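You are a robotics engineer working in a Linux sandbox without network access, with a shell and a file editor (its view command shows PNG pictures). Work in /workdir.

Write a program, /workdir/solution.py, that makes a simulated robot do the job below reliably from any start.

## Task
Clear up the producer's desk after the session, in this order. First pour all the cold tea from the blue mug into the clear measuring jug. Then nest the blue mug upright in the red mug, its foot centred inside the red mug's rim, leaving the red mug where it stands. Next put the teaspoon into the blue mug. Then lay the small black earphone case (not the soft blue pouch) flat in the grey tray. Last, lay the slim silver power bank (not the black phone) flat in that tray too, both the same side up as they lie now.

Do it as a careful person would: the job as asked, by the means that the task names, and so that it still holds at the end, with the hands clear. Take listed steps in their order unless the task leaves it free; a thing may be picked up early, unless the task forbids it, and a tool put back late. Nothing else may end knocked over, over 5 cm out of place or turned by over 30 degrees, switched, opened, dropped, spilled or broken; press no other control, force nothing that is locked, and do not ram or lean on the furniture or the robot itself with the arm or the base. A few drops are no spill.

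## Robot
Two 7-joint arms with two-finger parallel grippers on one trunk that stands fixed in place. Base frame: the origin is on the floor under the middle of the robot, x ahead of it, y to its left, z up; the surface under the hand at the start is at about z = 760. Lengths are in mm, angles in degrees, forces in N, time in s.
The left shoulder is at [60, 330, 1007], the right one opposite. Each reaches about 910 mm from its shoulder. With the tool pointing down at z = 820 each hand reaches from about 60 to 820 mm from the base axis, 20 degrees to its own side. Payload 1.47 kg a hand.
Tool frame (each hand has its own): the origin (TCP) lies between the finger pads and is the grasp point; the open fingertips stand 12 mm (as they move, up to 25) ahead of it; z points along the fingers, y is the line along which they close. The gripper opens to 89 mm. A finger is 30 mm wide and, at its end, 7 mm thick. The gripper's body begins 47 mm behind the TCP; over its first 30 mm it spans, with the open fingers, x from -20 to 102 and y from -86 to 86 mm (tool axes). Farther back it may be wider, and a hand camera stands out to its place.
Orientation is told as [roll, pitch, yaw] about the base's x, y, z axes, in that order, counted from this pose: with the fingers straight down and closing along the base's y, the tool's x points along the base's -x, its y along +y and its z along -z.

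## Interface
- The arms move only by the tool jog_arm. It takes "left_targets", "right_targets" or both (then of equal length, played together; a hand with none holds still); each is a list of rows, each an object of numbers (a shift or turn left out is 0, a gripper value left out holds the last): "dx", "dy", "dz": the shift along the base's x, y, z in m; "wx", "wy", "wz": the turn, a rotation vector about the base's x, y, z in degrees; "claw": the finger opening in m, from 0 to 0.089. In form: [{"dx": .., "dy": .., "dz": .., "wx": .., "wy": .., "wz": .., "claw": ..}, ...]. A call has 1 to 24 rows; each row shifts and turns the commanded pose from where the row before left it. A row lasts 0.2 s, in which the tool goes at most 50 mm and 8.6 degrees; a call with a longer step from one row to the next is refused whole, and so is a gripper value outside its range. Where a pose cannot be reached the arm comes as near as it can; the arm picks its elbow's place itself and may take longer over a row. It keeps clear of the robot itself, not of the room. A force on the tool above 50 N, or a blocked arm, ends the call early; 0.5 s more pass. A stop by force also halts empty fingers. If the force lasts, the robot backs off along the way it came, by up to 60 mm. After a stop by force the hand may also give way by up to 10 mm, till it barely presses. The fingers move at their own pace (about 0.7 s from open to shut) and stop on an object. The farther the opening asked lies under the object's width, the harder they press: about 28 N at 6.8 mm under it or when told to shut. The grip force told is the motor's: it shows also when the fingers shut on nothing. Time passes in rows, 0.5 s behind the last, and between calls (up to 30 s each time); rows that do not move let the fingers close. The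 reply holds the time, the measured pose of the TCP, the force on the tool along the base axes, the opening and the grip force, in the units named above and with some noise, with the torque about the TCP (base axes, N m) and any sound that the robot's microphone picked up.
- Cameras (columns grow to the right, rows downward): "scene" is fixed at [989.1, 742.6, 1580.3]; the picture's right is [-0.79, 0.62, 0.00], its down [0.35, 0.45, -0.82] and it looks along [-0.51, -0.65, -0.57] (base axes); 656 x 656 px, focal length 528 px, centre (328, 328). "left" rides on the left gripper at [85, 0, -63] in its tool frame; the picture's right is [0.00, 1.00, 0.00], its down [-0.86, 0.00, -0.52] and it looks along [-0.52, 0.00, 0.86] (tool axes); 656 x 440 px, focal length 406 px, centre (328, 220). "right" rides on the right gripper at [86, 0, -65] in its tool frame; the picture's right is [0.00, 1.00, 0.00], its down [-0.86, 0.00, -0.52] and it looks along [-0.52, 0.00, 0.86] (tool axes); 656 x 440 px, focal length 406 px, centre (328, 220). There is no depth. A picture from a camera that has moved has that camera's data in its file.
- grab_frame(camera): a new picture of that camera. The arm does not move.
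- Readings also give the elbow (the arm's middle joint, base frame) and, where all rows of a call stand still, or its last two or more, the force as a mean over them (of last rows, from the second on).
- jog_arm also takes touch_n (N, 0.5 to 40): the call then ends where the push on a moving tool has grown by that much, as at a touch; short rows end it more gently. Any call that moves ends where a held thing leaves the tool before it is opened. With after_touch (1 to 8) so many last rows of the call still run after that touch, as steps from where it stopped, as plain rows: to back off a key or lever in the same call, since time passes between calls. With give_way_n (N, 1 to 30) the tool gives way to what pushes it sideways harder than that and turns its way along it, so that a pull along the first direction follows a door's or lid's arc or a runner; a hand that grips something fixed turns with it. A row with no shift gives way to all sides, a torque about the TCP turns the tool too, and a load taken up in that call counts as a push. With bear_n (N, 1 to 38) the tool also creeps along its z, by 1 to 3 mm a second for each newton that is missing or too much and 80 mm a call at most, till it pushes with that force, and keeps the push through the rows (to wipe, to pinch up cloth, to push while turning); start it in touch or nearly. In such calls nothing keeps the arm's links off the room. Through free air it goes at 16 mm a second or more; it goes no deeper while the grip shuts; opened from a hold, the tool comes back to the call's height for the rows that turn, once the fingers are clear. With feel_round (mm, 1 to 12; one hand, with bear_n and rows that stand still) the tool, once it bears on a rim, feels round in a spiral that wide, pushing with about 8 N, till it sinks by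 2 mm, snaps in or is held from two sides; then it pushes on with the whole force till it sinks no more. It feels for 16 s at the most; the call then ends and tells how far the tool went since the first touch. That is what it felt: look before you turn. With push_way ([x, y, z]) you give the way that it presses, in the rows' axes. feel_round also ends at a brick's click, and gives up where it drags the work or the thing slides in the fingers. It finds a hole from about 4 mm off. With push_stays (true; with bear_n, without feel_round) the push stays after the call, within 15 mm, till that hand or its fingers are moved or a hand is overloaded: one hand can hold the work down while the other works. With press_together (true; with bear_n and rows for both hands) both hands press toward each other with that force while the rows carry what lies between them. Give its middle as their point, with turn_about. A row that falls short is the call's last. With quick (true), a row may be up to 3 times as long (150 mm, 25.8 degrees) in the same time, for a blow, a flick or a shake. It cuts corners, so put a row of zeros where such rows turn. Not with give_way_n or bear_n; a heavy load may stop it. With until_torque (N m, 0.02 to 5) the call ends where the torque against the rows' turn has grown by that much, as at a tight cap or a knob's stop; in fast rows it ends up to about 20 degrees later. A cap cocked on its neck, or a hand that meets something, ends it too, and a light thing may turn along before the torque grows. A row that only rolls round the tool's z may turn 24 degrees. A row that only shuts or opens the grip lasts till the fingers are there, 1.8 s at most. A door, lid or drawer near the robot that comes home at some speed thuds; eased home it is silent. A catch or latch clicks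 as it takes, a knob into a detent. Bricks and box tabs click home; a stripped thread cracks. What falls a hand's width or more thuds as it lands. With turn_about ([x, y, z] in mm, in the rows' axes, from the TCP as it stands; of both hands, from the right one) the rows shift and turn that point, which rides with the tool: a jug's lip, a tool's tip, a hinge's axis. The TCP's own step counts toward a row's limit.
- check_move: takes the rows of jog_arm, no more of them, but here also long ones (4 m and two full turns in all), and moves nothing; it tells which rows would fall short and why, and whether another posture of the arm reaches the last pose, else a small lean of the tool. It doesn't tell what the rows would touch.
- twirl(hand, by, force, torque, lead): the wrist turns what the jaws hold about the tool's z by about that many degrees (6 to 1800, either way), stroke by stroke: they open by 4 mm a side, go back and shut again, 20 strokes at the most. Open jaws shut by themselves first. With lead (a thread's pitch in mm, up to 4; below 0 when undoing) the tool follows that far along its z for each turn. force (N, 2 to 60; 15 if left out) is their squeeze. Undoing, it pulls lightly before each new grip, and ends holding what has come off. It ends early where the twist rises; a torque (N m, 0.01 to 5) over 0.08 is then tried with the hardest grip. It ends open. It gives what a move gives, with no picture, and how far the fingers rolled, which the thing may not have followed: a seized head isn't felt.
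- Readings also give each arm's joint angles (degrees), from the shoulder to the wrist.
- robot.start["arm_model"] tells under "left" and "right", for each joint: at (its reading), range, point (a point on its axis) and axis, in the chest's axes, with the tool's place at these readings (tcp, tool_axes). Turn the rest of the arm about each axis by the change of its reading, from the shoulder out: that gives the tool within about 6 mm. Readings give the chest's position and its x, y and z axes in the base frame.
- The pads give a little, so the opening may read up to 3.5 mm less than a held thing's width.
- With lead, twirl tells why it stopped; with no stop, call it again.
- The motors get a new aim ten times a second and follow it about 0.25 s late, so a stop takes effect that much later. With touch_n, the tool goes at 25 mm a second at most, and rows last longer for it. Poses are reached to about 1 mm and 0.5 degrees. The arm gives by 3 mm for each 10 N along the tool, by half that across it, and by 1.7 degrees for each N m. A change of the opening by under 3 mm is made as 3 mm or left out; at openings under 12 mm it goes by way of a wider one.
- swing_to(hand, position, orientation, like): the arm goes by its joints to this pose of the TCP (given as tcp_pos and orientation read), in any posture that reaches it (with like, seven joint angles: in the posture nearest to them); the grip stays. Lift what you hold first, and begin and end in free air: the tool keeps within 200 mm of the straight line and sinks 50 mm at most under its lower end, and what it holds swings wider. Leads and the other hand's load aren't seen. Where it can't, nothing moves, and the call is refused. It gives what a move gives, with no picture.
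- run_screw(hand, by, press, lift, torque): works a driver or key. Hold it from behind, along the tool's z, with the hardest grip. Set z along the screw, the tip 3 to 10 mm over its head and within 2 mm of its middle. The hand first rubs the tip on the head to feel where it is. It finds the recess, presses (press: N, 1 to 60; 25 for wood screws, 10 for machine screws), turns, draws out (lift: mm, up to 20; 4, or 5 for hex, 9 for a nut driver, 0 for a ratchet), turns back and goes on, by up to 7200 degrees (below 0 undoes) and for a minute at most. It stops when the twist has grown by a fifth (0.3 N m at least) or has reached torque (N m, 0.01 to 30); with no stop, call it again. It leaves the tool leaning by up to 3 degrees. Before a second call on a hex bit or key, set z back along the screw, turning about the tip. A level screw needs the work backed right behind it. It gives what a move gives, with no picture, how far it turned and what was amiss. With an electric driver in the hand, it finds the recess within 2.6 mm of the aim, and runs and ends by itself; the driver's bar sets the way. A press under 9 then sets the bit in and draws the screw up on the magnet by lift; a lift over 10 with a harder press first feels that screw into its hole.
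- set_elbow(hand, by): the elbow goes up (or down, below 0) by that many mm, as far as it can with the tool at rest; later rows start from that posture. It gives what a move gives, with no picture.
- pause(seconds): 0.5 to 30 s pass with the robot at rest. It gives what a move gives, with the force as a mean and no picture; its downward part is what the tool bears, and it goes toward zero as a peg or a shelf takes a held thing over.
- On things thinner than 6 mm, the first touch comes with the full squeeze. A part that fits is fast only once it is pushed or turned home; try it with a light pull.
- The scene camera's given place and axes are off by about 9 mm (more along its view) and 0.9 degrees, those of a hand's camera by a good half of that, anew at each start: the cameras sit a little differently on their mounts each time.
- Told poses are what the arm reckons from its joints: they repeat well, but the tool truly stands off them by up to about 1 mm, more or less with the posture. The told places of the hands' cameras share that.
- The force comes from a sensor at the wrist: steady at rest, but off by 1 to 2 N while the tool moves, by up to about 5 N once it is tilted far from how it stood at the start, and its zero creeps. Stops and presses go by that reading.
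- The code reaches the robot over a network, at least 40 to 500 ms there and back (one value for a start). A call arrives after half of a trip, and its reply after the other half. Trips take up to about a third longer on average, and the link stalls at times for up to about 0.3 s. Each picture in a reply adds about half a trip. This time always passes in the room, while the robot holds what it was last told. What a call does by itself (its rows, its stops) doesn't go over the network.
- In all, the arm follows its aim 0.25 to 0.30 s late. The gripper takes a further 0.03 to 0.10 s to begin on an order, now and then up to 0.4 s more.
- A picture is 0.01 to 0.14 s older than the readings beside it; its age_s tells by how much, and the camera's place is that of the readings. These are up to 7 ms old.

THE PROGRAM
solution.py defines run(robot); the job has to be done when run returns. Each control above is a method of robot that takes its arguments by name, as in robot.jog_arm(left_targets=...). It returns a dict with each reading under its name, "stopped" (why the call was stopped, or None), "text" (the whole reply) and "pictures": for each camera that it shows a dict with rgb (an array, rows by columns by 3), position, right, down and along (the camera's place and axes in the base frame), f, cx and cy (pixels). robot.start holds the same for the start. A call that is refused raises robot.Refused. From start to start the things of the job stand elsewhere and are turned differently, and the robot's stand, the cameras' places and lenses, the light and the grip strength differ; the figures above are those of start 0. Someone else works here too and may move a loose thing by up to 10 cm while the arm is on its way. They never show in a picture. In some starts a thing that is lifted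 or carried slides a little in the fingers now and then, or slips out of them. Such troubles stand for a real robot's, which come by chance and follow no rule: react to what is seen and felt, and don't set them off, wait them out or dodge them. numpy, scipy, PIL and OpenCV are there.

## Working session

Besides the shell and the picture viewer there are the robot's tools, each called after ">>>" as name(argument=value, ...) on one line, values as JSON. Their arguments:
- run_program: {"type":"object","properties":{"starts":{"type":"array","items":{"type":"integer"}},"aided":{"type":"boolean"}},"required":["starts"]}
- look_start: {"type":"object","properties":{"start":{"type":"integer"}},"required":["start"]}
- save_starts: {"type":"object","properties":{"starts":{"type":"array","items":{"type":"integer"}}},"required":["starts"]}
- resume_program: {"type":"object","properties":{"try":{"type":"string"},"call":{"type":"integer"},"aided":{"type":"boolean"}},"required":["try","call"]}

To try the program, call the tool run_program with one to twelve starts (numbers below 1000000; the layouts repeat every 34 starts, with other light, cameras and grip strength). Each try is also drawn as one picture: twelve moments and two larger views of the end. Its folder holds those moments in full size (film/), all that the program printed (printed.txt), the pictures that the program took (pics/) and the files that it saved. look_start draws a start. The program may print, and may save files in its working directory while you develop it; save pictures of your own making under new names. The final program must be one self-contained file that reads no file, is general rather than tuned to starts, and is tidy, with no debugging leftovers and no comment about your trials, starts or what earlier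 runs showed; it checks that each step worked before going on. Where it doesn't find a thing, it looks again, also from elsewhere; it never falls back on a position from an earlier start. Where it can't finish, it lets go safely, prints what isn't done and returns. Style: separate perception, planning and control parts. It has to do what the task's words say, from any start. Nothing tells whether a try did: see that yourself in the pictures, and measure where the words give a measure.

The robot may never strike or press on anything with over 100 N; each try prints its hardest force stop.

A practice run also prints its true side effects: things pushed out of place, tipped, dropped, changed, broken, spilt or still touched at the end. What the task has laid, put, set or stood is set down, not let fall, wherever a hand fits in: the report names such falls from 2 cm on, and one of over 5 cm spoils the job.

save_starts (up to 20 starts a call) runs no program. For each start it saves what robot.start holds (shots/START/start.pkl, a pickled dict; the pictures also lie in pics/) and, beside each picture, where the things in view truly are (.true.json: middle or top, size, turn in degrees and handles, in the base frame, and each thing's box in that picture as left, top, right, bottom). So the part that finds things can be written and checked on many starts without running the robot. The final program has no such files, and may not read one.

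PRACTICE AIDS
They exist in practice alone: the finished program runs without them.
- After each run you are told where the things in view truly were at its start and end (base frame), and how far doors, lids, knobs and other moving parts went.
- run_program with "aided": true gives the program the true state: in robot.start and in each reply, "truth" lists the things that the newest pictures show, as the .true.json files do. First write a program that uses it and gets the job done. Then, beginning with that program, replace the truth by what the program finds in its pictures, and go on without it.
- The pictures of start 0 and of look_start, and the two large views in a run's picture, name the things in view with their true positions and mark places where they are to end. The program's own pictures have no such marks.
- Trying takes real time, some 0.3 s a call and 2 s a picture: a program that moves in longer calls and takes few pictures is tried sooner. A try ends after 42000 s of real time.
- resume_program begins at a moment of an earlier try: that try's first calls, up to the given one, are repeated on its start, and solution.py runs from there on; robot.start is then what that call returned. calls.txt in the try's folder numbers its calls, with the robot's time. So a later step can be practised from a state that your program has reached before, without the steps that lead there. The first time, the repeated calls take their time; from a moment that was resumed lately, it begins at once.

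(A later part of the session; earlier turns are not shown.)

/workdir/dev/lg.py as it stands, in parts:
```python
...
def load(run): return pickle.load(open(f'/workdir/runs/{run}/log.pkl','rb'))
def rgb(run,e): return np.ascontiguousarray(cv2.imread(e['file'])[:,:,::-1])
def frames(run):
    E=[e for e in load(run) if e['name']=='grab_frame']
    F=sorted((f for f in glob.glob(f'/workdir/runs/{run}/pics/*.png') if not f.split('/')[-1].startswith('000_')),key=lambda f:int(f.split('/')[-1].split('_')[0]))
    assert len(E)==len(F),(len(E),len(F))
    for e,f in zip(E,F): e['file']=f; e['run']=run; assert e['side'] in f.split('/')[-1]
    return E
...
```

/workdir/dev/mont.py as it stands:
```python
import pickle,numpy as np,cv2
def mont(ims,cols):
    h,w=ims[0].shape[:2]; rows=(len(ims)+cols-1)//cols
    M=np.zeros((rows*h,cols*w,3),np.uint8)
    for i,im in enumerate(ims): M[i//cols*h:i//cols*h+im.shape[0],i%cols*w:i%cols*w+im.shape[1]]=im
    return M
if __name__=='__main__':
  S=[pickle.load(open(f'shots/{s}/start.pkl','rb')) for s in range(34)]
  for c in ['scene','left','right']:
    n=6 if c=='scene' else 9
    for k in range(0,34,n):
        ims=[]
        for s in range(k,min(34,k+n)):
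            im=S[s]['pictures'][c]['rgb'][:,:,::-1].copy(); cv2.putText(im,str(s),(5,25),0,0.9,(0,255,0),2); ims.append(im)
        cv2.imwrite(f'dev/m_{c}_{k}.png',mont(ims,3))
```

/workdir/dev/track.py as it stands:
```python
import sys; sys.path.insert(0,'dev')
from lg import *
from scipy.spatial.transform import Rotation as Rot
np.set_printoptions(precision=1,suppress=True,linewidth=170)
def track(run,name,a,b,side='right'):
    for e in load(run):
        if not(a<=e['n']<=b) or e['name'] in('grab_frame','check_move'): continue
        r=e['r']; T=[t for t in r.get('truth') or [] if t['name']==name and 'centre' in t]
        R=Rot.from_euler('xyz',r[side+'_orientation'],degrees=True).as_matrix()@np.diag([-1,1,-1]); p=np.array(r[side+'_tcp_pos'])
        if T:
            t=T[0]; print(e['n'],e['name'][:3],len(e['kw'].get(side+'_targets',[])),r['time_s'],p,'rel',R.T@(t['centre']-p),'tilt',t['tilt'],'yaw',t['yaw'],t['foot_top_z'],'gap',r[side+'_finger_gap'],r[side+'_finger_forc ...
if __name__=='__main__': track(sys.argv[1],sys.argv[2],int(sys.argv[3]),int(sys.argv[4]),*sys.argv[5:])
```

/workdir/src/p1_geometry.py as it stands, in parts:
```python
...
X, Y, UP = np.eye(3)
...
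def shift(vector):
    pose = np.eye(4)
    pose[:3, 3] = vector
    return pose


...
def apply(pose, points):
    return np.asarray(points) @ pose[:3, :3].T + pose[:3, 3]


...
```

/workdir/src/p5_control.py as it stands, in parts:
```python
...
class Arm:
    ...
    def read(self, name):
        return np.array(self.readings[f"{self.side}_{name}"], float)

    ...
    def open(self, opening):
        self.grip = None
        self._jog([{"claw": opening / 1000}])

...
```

```bash
cd /workdir && python dev/track.py 010_start7 teaspoon 104 116 | cut -c1-150; python dev/track.py 010_start12 mug 44 50| cut -c1-150;  python dev/track.py 010_start12 "slim power bank" 196 212| cut -c1-150; python dev/track.py 010_start11 "earphone case" 148 163 left| cut -c1-150; python - <<'E'
import sys; sys.path.insert(0,'dev')
from lg import *
import glob,os
for run in sorted(os.path.basename(r) for r in glob.glob('runs/009*')+glob.glob('runs/010*')):
    F=frames(run); e=[e for e in F if e['stack'][-2:]==['nest','confirm']]; K=F[-1]['known']
    b,r=K['blue mug'],K['red mug']; w=[x['r'] for x in load(run) if x['name']=='pause']
    f=[x for x in F if 'pour' in x['stack']][0]; fz=[x['r'] for x in load(run) if x['n']==f['n']-1][0]['right_mean force'][2]
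    print(run,'before',e[-2]['known']['blue mug'][1],'after',e[-1]['known']['blue mug'][1],'end',b[1],np.round(b[0][:3,3]-r[0][:3,3],1),'W',fz)
E
```

```text
104 jog 12 160.0 [ 485.1 -106.3  788. ] rel [-18.    1.   26.6] tilt 0 yaw 170.0 [760.0, 774.0] gap 33.6 0.1 Tq [-25.1  25.    6.7] T
105 jog 1 160.8 [ 485.  -107.8  789.1] rel [-17.9  -0.5  27.7] tilt 0 yaw 170.0 [760.0, 774.0] gap 33.6 0.1 Tq [-6.9  1.8 12.2] 
106 jog 1 162.2 [ 484.9 -107.6  789.1] rel [-17.7  -0.3  27.7] tilt 0 yaw 170.0 [760.0, 774.0] gap 8.0 24.2 Tq [-19.    3.5   5.1] 
107 pau 0 163.3 [ 484.9 -107.6  789.1] rel [-17.7  -0.3  27.7] tilt 0 yaw 170.0 [760.0, 774.0] gap 8.0 23.5 Tq [-16.4   3.5  14.8] 
108 jog 4 164.7 [ 485.  -107.3  834.5] rel [-18.2  -1.   27.1] tilt 0 yaw 170.0 [806.0, 820.0] gap 8.0 24.2 Tq [-25.9   5.3  17.3] 
110 jog 9 167.2 [ 484.9 -107.  1054.2] rel [-17.8  -0.7  27.8] tilt 0 yaw 170.0 [1025.0, 1039.0] gap 8.0 24.4 Tq [-14.7  13.4  14.3] 
111 jog 11 169.1 [ 563.  -104.4 1054. ] rel [ -0.1  59.  287.4] tilt 176 yaw 180.0 [757.0, 779.0] gap 0.0 19.5 Tq [-32.7  -2.6  14.9] T
112 jog 1 170.3 [ 563.  -104.4 1054.3] rel [ -0.6  58.9 287.7] tilt 176 yaw 180.0 [757.0, 779.0] gap 41.9 0.0 Tq [-54.5  14.8  10.2] 
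113 jog 7 172.3 [ 562.8 -104.2 1124.5] rel [-12.2  62.6 356.9] tilt 176 yaw 180.0 [757.0, 779.0] gap 41.9 0.1 Tq [-70.8 -17.3   9.1] 
114 jog 7 174.3 [ 529.6 -349.  1179.5] rel [-146.5 -210.4  391.8] tilt 176 yaw 180.0 [757.0, 779.0] gap 41.9 0.1 Tq [-22.6  -9.3  -2.1] 
115 jog 6 176.2 [ 563.5 -143.  1179.6] rel [-172.4   19.4  376.9] tilt 176 yaw 180.0 [757.0, 779.0] gap 41.9 0.0 Tq [-48.2  -7.9 -17.7] 
116 pau 0 177.2 [ 563.4 -143.4 1179.4] rel [-171.5   18.5  377.2] tilt 176 yaw 180.0 [757.0, 779.0] gap 41.9 0.1 Tq [-36.5 -32.6   1.3] 
44 jog 16 79.6 [ 428.9 -311.6  831.6] rel [-30.5   5.2   6.6] tilt 0 yaw 123.0 [760.0, 855.0] gap 88.8 0.1 Tq [195.6 100.1  -6.1] 
45 jog 1 80.9 [ 428.5 -311.2  831.7] rel [-29.5   5.    6.3] tilt 0 yaw 123.0 [760.0, 855.0] gap 79.2 27.2 Tq [176.  236.3 -35.9] 
46 pau 0 82.3 [ 428.5 -311.2  831.6] rel [-29.4   5.    6.2] tilt 0 yaw 123.0 [760.0, 855.0] gap 79.2 27.0 Tq [190.6  43.   28.7] 
47 jog 5 84.3 [ 428.3 -311.3  876.9] rel [-53.2   0.7  46.7] tilt 0 yaw 129.0 [760.0, 855.0] gap 66.4 0.8 Tq [123.2 151.3 -27.2] T
48 jog 1 85.6 [ 427.9 -311.5  876.6] rel [-52.1  -2.   44.6] tilt 2 yaw 130.0 [759.0, 858.0] gap 77.6 0.0 Tq [221. 198.  29.] 
49 jog 7 87.9 [ 428.  -310.6  947. ] rel [-96.4  -0.2 101.9] tilt 0 yaw 131.0 [760.0, 855.0] gap 78.0 0.1 Tq [184.4 151.   -2.4] 
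50 jog 10 90.8 [ 530.8 -348.4 1180. ] rel [-286.2  -41.9  262.3] tilt 0 yaw 131.0 [760.0, 855.0] gap 78.0 0.1 Tq [-45.6 -28.3  -4.4] 
196 pau 0 356.3 [689.3  47.2 788.1] rel [-0.3 -0.4 22.8] tilt 0 yaw 146.0 [760.0, 772.0] gap 50.0 26.7 Tq [ 102.8 -153.6    6.8] 
197 jog 4 358.0 [688.5  47.6 832.9] rel [ 0.7 -0.1 22.8] tilt 0 yaw 146.0 [805.0, 817.0] gap 50.0 26.5 Tq [ 23.2 -75.1  -4. ] 
199 jog 7 360.9 [688.9  47.7 992.3] rel [ 0.3 -0.4 23.1] tilt 0 yaw 146.0 [964.0, 977.0] gap 50.0 26.9 Tq [ 26.1 -53.   -3.4] 
200 jog 10 363.8 [480.2 136.  993.9] rel [ 1.1 -0.1 23. ] tilt 0 yaw 180.0 [965.0, 978.0] gap 50.0 27.1 Tq [104.1 -50.5  -2.7] 
201 jog 5 365.7 [479.4 136.2 898.6] rel [-1.8 -0.5 29.1] tilt 9 yaw -180.0 [857.0, 883.0] gap 50.0 27.0 Tq [ 95.  -59.5  -5.6] 
202 pau 0 367.2 [479.5 136.3 899.4] rel [-1.9  0.4 28.9] tilt 9 yaw -180.0 [858.0, 884.0] gap 50.0 26.7 Tq [117.  -69.4 -10.1] 
205 jog 3 369.6 [480.  119.1 861.6] rel [-1.8 -0.1 29.1] tilt 9 yaw -180.0 [820.0, 846.0] gap 50.0 27.3 Tq [126.6 -59.3  -7.5] 
206 jog 2 371.0 [480.  120.  841.9] rel [-1.5  0.1 28.5] tilt 9 yaw 180.0 [801.0, 827.0] gap 50.0 26.8 Tq [106.6 -80.6 -12.2] 
207 jog 11 374.3 [481.3 120.1 803.1] rel [-1.3 -0.3 27.7] tilt 3 yaw 180.0 [767.0, 784.0] gap 50.0 27.2 Tq [123.5 -30.6   1.9] T
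208 jog 7 376.5 [480.1 120.3 873.4] rel [-1.8 -0.1 28.9] tilt 7 yaw 180.0 [834.0, 856.0] gap 50.0 26.4 Tq [ 96.9 -70.5 -15.3] 
209 jog 6 378.6 [480.1 120.5 993.1] rel [-1.3 -0.1 29.8] tilt 7 yaw 180.0 [953.0, 976.0] gap 50.0 26.5 Tq [101.5 -60.5   6.6] 
210 jog 9 381.3 [689.8  46.7 992.2] rel [-1.2 -0.4 28.8] tilt 7 yaw 146.0 [952.0, 975.0] gap 50.0 26.3 Tq [ 61.4 -74.9  -4.7] 
211 jog 7 383.6 [689.7  47.4 833.4] rel [-2.2  0.2 29.9] tilt 10 yaw 146.0 [789.0, 818.0] gap 50.0 27.1 Tq [ 12.5 -91.6  -6.8] 
212 jog 10 386.5 [690.3  47.3 796.5] rel [-0.9 -0.1 29.3] tilt 3 yaw 146.0 [760.0, 777.0] gap 50.0 26.9 Tq [104.3 -22.4  17.8] 
148 pau 0 232.1 [392.9 455.5 820.4] rel [-0.3 -0.4 11.4] tilt 0 yaw -139.0 [794.0, 824.0] gap 65.9 28.3 Tq [ 85.1 -98.2 -10.2] 
149 jog 4 233.6 [392.9 455.7 865.2] rel [-0.2 -0.3 11.2] tilt 0 yaw -139.0 [839.0, 869.0] gap 65.9 27.9 Tq [ 32.8 -37.8  19.9] 
151 jog 7 235.8 [ 392.5  456.  1005.6] rel [-0.3  0.3 16.6] tilt 0 yaw -139.0 [974.0, 1005.0] gap 65.9 27.7 Tq [  5.6 -21.7  20. ] 
152 jog 17 239.9 [ 430.   -10.9 1004.9] rel [ 0.1 -0.  20.9] tilt 0 yaw -180.0 [969.0, 999.0] gap 65.9 27.3 Tq [-90. -70.  10.] 
153 jog 5 241.6 [430.4  -9.2 920.3] rel [-0.2 -0.5 21.3] tilt 0 yaw -180.0 [884.0, 914.0] gap 65.9 27.9 Tq [-50.  -99.9  20.5] 
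154 pau 0 242.7 [430.4  -9.5 920.3] rel [-0.5 -0.5 21.3] tilt 0 yaw -180.0 [884.0, 914.0] gap 65.9 28.3 Tq [ -70.  -109.9   20.6] 
157 jog 5 244.7 [430.4  -9.7 999.9] rel [-0.7  0.5 20.9] tilt 0 yaw -180.0 [963.0, 994.0] gap 65.9 27.2 Tq [-59.9 -50.   20.3] 
158 jog 3 246.0 [430.1  19.3 999.8] rel [-0.7  0.  21.8] tilt 0 yaw -180.0 [963.0, 994.0] gap 65.9 28.1 Tq [-50.  -50.    9.7] 
159 jog 7 248.1 [429.8  19.1 839.6] rel [ 0.2 -0.1 21.6] tilt 0 yaw -180.0 [803.0, 833.0] gap 65.9 27.5 Tq [ 10. -20.  10.] 
160 jog 11 251.2 [430.7  18.8 800.5] rel [-0.2 -0.4 21.5] tilt 0 yaw -180.0 [764.0, 794.0] gap 65.9 28.1 Tq [ -80.  -120.    -0.5] T
161 jog 7 253.3 [430.   19.7 870.9] rel [-0.3 -0.1 20.9] tilt 0 yaw -180.0 [834.0, 865.0] gap 65.9 28.2 Tq [-60.  -80.1  19.6] 
162 jog 7 255.5 [ 429.7   19.9 1005.5] rel [-0.1 -0.4 21.5] tilt 0 yaw -180.0 [969.0, 1000.0] gap 65.9 28.2 Tq [ -60.  -110.1   19.4] 
163 jog 16 259.4 [ 393.4  455.9 1005.4] rel [-0.4  0.3 21.4] tilt 0 yaw -139.0 [968.0, 999.0] gap 65.9 28.0 Tq [  -1.2 -120.4   10.4] 
009_start0 before 2 after 4 end 4 [-0.9  0.1 90.7] W -3.79
009_start1 before 0 after 0 end 0 [ 0.8 -0.4 91.7] W -3.75
010_start10 before 5 after 9 end 8 [-2.6 -0.1 93.7] W -4.58
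010_start11 before 2 after 2 end 2 [ 0.7 -1.  91.7] W -3.94
010_start12 before 2 after 5 end 2 [ 0.6 -0.6 90.7] W -0.3
010_start13 before 1 after 2 end 2 [ 0.6  0.2 91.7] W -3.98
010_start2 before 7 after 16 end 16 [-4.5 -0.2 87.7] W -3.67
010_start3 before 2 after 2 end 2 [ 0.6  0.2 90.7] W -2.39
010_start4 before 6 after 23 end 23 [-4.3 -5.3 86.7] W -3.13
010_start5 before 0 after 2 end 2 [ 1.  -1.6 90.7] W -2.85
010_start6 before 3 after 3 end 2 [-0.1 -0.5 90.7] W -3.73
010_start7 before 6 after 7 end 7 [-1.1 -1.4 89.7] W -3.76
010_start8 before 4 after 8 end 0 [-33.3  -4.2  94.7] W -3.62
010_start9 before 1 after 1 end 1 [-0.4 -0.1 91.7] W -3.92
```

```bash
cd /workdir && cat > dev/crops.py <<'E'
import sys; sys.path.insert(0,'dev')
from lg import *
for f in('p1_geometry','p2_things'): exec(open(f'src/{f}.py').read())
def proj(p,P):
    d=P-p['position']; return np.stack([d@p['right'],d@p['down']],-1)/(d@p['along'])[...,None]*p['f']+[p['cx']-.5,p['cy']-.5]
def crop(e,T,w,h,k):
    u,v=np.meshgrid(np.arange(-w*k,w*k)/k,np.arange(h*k,-h*k,-1)/k); uv=proj(e['pic'],apply(T,np.stack([u,v,0*u],-1))).astype(np.float32)
    im=cv2.remap(rgb(e['run'],e)[:,:,::-1],uv[...,0],uv[...,1],cv2.INTER_CUBIC); return (255*(im/255.)**.65).astype(np.uint8)
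if __name__=='__main__':
    rows=[]
    for name,z,w,h,key,idx in(('earphone case',30,60,48,'take',0),('earphone case',30,60,48,'survey',0),('teaspoon',7,80,24,'take',0),('teaspoon',7,80,24,'survey',0),('tray',25,140,80,'survey',0),('measuring jug',145,110,100,'survey',0),('measuring jug',145,110,100,'pour',0)):
        ims=[]
        for s in(3,5,7,9,11,13):
            F=frames(f'010_start{s}'); C=[e for e in F if key in e['stack'] and name in e['true']]
            def off(e):
                uv=proj(e['pic'],apply(e['true'][name][0],[0,0,z])); return np.linalg.norm(uv-[328,200])+(np.linalg.norm(e['pic']['position']-e['true'][name][0][:3,3])>330)*(999 if key=='take' else 0)
            if not C: ims.append(ims[-1]*0); continue
            e=min(C,key=off); im=crop(e,e['true'][name][0]@shift(z*UP),w,h,120/w); ims.append(cv2.resize(im,(240,int(240*h/w))))
        rows.append(np.hstack(ims))
    cv2.imwrite('dev/v.png',np.vstack(rows))
E
python dev/crops.py
```

```text
(no output)
```

View /workdir/dev/v.png

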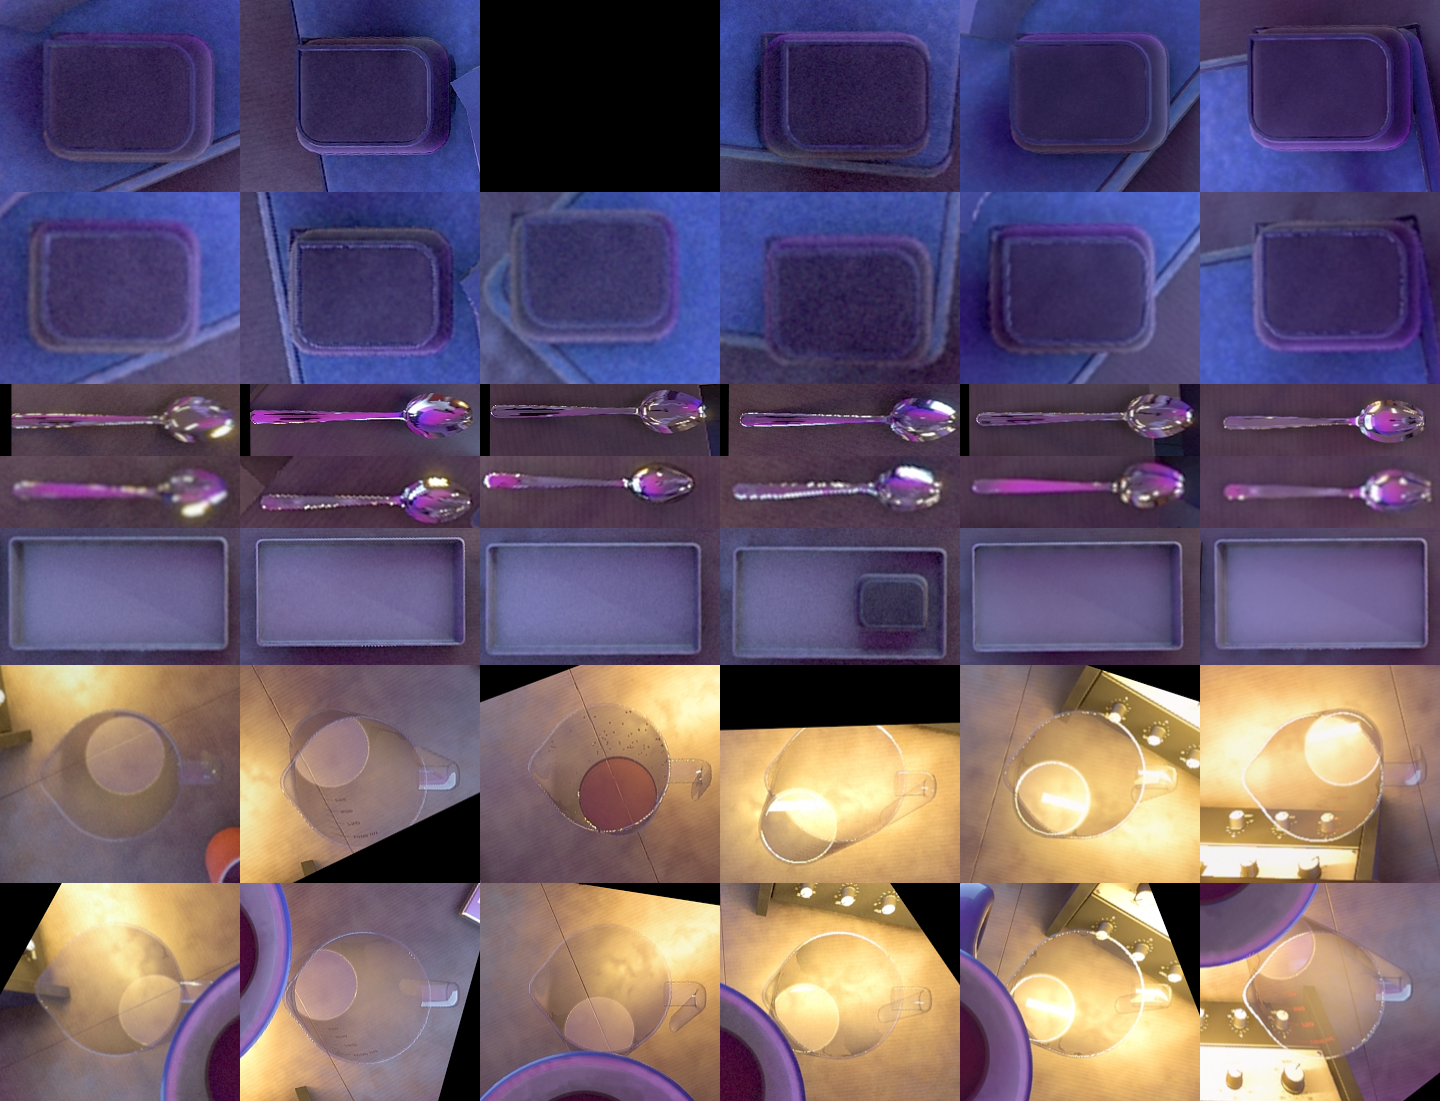

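```bash
cd /workdir && ls -la . src dev && wc -l src/*.py dev/*.py && cat src/p1_geometry.py src/p2_things.py
```

```text
.:
total 76
drwxr-xr-x  8 agent agent  4096 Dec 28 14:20 .
drwxr-xr-x 22 root  root   4096 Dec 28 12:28 ..
drwxr-xr-x  2 agent agent  4096 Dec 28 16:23 dev
drwxr-xr-x  2 agent agent  4096 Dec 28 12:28 pics
drwxr-xr-x 22 agent agent  4096 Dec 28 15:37 runs
drwxr-xr-x 36 agent agent  4096 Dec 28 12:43 shots
-rw-r--r--  1 agent agent 44212 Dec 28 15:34 solution.py
drwxr-xr-x  2 agent agent  4096 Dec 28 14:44 src
drwxr-xr-x  3 agent agent  4096 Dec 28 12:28 start0

dev:
total 55208
drwxr-xr-x 2 agent agent    4096 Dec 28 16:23 .
drwxr-xr-x 8 agent agent    4096 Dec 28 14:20 ..
-rw-r--r-- 1 agent agent    3598 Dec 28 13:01 base.py
-rw-r--r-- 1 agent agent     394 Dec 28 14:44 build.py
-rw-r--r-- 1 agent agent    1501 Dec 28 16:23 crops.py
-rw-r--r-- 1 agent agent    5012 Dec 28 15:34 harness.py
-rw-r--r-- 1 agent agent    1443 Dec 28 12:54 kin.py
-rw-r--r-- 1 agent agent    1587 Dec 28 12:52 layouts.py
-rw-r--r-- 1 agent agent    1783 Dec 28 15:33 lg.py
-rw-r--r-- 1 agent agent 3774285 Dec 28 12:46 m_left_0.png
-rw-r--r-- 1 agent agent 3559304 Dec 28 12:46 m_left_18.png
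-rw-r--r-- 1 agent agent 2800500 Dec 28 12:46 m_left_27.png
-rw-r--r-- 1 agent agent 3476211 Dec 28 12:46 m_left_9.png
-rw-r--r-- 1 agent agent 3544902 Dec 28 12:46 m_right_0.png
-rw-r--r-- 1 agent agent 3386634 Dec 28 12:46 m_right_18.png
-rw-r--r-- 1 agent agent 2634175 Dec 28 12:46 m_right_27.png
-rw-r--r-- 1 agent agent 3444646 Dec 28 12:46 m_right_9.png
-rw-r--r-- 1 agent agent 4055313 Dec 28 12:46 m_scene_0.png
-rw-r--r-- 1 agent agent 4195795 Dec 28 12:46 m_scene_12.png
-rw-r--r-- 1 agent agent 3913528 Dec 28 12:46 m_scene_18.png
-rw-r--r-- 1 agent agent 4063830 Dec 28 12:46 m_scene_24.png
-rw-r--r-- 1 agent agent 2852362 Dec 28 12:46 m_scene_30.png
-rw-r--r-- 1 agent agent 4102824 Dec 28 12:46 m_scene_6.png
-rw-r--r-- 1 agent agent    2790 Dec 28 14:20 meas.py
-rw-r--r-- 1 agent agent     944 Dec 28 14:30 meas2.py
-rw-r--r-- 1 agent agent     684 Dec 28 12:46 mont.py
-rw-r--r-- 1 agent agent     176 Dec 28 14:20 mount0.npy
-rw-r--r-- 1 agent agent     664 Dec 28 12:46 ov.py
-rw-r--r-- 1 agent agent    1305 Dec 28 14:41 plan_test.py
-rw-r--r-- 1 agent agent    1598 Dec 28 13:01 pourgeo.py
-rw-r--r-- 1 agent agent     991 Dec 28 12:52 show.py
-rw-r--r-- 1 agent agent     759 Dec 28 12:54 t.py
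-rw-r--r-- 1 agent agent     936 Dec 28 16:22 track.py
-rw-r--r-- 1 agent agent 2122010 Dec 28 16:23 v.png
-rw-r--r-- 1 agent agent 4492992 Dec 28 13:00 v1.png

src:
total 56
drwxr-xr-x 2 agent agent  4096 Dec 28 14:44 .
drwxr-xr-x 8 agent agent  4096 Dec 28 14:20 ..
-rw-r--r-- 1 agent agent  3107 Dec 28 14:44 p1_geometry.py
-rw-r--r-- 1 agent agent  4778 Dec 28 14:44 p2_things.py
-rw-r--r-- 1 agent agent 11935 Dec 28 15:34 p4_planning.py
-rw-r--r-- 1 agent agent  6723 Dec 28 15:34 p5_control.py
-rw-r--r-- 1 agent agent 12663 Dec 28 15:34 p6_job.py
  115 src/p1_geometry.py
  121 src/p2_things.py
  251 src/p4_planning.py
  170 src/p5_control.py
  287 src/p6_job.py
   59 dev/base.py
    7 dev/build.py
   20 dev/crops.py
   79 dev/harness.py
   29 dev/kin.py
   26 dev/layouts.py
   28 dev/lg.py
   40 dev/meas.py
   17 dev/meas2.py
   15 dev/mont.py
   10 dev/ov.py
   24 dev/plan_test.py
   30 dev/pourgeo.py
   18 dev/show.py
   10 dev/t.py
   12 dev/track.py
 1368 total
"""Clears the producer's desk: pours the tea, nests the mugs, stows the spoon, case and power bank.

Lengths are in mm and angles in degrees. A pose is a 4 x 4 matrix in the base frame.
The parts of the file are: geometry, the things, perception, planning, control and the job.
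"""
from dataclasses import dataclass
from itertools import product

import cv2
import numpy as np
from scipy import fft
from scipy.ndimage import gaussian_filter1d
from scipy.optimize import least_squares
from scipy.spatial.transform import Rotation

# ======================================================================================
# Geometry
# ======================================================================================

X, Y, UP = np.eye(3)


def wrap(angle, period=360.0):
    return (angle + period / 2) % period - period / 2


def heading(angle):
    """The level unit vector (or vectors) at an azimuth."""
    angle = np.radians(angle)
    return np.stack([np.cos(angle), np.sin(angle), np.zeros_like(angle)], axis=-1)


def azimuth(vector):
    return np.degrees(np.arctan2(vector[1], vector[0]))


def shift(vector):
    pose = np.eye(4)
    pose[:3, 3] = vector
    return pose


def turn(vector):
    """The pose of a turn about the origin, from its rotation vector."""
    pose = np.eye(4)
    pose[:3, :3] = cv2.Rodrigues(np.radians(np.asarray(vector, float)))[0]
    return pose


def inverse(pose):
    return np.linalg.inv(pose)


def apply(pose, points):
    return np.asarray(points) @ pose[:3, :3].T + pose[:3, 3]


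def place_of(pose):
    return pose[:3, 3]


def yaw_of(pose):
    return azimuth(pose[:3, 0])


def lean_of(pose):
    """The angle between a thing's own up and the vertical."""
    return np.degrees(np.arccos(np.clip(pose[2, 2], -1, 1)))


def standing(place, yaw):
    return shift(place) @ turn(yaw * UP)


def raised(pose, height):
    return shift(height * UP) @ pose


def step_between(start, end):
    """The shift and the rotation vector, in base axes, that lead from one pose to another."""
    spin = Rotation.from_matrix(end[:3, :3] @ start[:3, :3].T).as_rotvec(degrees=True)
    return place_of(end) - place_of(start), spin


def stepped(pose, move, spin):
    """The pose after a shift and a turn about its own origin, both in base axes."""
    result = turn(spin) @ pose
    result[:3, 3] = place_of(pose) + move
    return result


def blend(start, end, share):
    move, spin = step_between(start, end)
    return stepped(start, share * move, share * spin)


def same_pose(first, second):
    move, spin = step_between(first, second)
    return np.linalg.norm(move) < 4 and np.linalg.norm(spin) < 2


def level_distance(first, second):
    return np.linalg.norm(place_of(first)[:2] - place_of(second)[:2])


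def hand_pose(place, side, tilt=0.0, roll=0.0):
    """A tool pose with the camera toward the azimuth `side` and the fingers leaning that way by `tilt`."""
    return standing(place, side) @ turn(-tilt * Y) @ turn((180.0 + roll) * X)


def side_of(hand):
    """The azimuth of the camera's side of a hand."""
    return azimuth(hand[:3, 1]) + 90.0



# ======================================================================================
# The things and the hand
# ======================================================================================

DESK = 760.0
SLEEVE = DESK + 34.0
TRAY_FLOOR = 3.5
MUG_FLOOR = 7.0
NEST_DEPTH = 3.5
FULL_OPENING = 89.0


@dataclass(frozen=True)
class Prism:
    """An upright prism with a rounded rectangle for its plan; hollow if it has a wall."""
    length: float
    width: float
    corner: float
    low: float
    high: float
    x: float = 0.0
    wall: float = 0.0

    def distance(self, points, spread=0.0):
        half = np.array([self.length, self.width]) / 2
        past = np.abs(points[..., :2] - [self.x, 0.0]) - half + self.corner
        flat = np.linalg.norm(np.maximum(past, 0), axis=-1) + np.minimum(past.max(-1), 0) - self.corner
        if self.wall:
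            flat = np.abs(flat + self.wall / 2) - self.wall / 2
        flat = flat - spread
        tall = np.maximum(self.low - points[..., 2], points[..., 2] - self.high)
        return np.hypot(np.maximum(flat, 0), np.maximum(tall, 0)) + np.minimum(np.maximum(flat, tall), 0)


@dataclass(frozen=True, eq=False)
class Thing:
    """A thing's frame lies under its middle, with x along its handle, its bowl or its length."""
    name: str
    prisms: tuple
    balls: np.ndarray = None    # rows of x, y, z and radius that stand for it while it is carried
    grip_width: float = 0.0

    @property
    def body(self):
        return self.prisms[0]

    @property
    def height(self):
        return self.body.high


def box_thing(name, length, width, height, corner):
    radius = height / 2
    xs, ys = np.linspace(-1, 1, 7) * (length / 2 - radius), np.array([-1, 1]) * (width / 2 - radius)
    balls = np.array([[x, y, radius, radius] for x, y in product(xs, ys)])
    return Thing(name, (Prism(length, width, corner, 0, height),), balls, width)


MUG_PRISMS = (Prism(78, 78, 39, 0, 95, wall=4), Prism(40, 12, 4, 15, 85, x=57))
MUG_BALLS = np.array([[*heading(angle)[:2] * 31, z, 8] for angle in range(0, 360, 20) for z in range(8, 90, 16)]
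                     + [[x, 0, z, 7] for x, z in ((50, 78), (65, 72), (70, 55), (66, 38), (52, 23))])
SPOON_BALLS = np.array([[-65, 0, 3, 5], [-48, 0, 3, 5], [-30, 0, 6, 4], [-15, 0, 9, 4], [0, 0, 11, 4], [17, 0, 12, 4],
                        [32, 0, 8, 7], [46, 8, 7, 7], [46, -8, 7, 7], [63, 0, 8, 7]], float)

BLUE = Thing("blue mug", MUG_PRISMS, MUG_BALLS, 78.0)
RED = Thing("red mug", MUG_PRISMS)
JUG = Thing("measuring jug", (Prism(120, 120, 60, 0, 145, wall=3), Prism(14, 24, 6, 120, 145, x=-64),
                              Prism(42, 20, 4, 30, 142, x=80)))
SPOON = Thing("teaspoon", (Prism(140, 29, 10, 0, 14),), SPOON_BALLS, 7.0)
CASE = box_thing("earphone case", 85, 66, 30, 14)
BANK = box_thing("power bank", 95, 50, 12, 3)
TRAY = Thing("tray", (Prism(250, 130, 8, 0, 25, wall=6),))
THINGS = (BLUE, RED, JUG, SPOON, TRAY, CASE, BANK)


def top_of(thing, pose):
    return apply(pose, thing.height * UP)


def displacement(thing, before, after):
    """How far a thing has moved, a turn counting by the way that its ends go."""
    spin = 0.0 if thing in (RED, JUG) else wrap(yaw_of(after) - yaw_of(before), 180.0)
    return np.linalg.norm(place_of(after) - place_of(before)) + abs(np.radians(spin)) * thing.body.length / 2


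def fingertip(opening):
    """How far the fingertips stand ahead of the TCP."""
    return np.sqrt(55.0 ** 2 - (opening / 2 - 9) ** 2) - 30.0


def hand_balls(opening):
    """Balls (x, y, z, radius in the tool frame) that stand for the fingers, palm, camera and wrist."""
    half, tip = opening / 2, fingertip(opening)
    balls = [[0, 0, -78, 22], [55, 0, -92, 15], [0, 0, -135, 42], [0, 0, -170, 46], [0, 0, -210, 48], [0, 0, -250, 58]]
    for side in (-1, 1):
        balls += [[x, side * (half + 4), tip - back, 5] for x in (-10, 0, 10) for back in (5, 14, 23, 32)]
        for x in (-5, 5):
            balls += [[x, side * (half + 12), tip - 43, 10], [x, side * (half + 22), tip - 55, 11],
                      [x, side * (half + 30), tip - 68, 12], [x, side * (half + 16), -68, 13]]
        balls += [[0, side * 28, -78, 22], [0, side * 22, -105, 32], [88, side * 8, -72, 21]]
    return np.array(balls, float)


def moved_balls(pose, balls):
    return np.column_stack([apply(pose, balls[:, :3]), balls[:, 3]])


@dataclass
class Grip:
    """How a hand holds a thing: `offset` is the thing's pose in the tool frame."""
    thing: Thing
    offset: np.ndarray

    def hand_for(self, pose):
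        return pose @ inverse(self.offset)

    def balls(self, opening=None):
        hand = hand_balls(opening or self.thing.grip_width)
        return np.vstack([hand, moved_balls(self.offset, self.thing.balls)])
```

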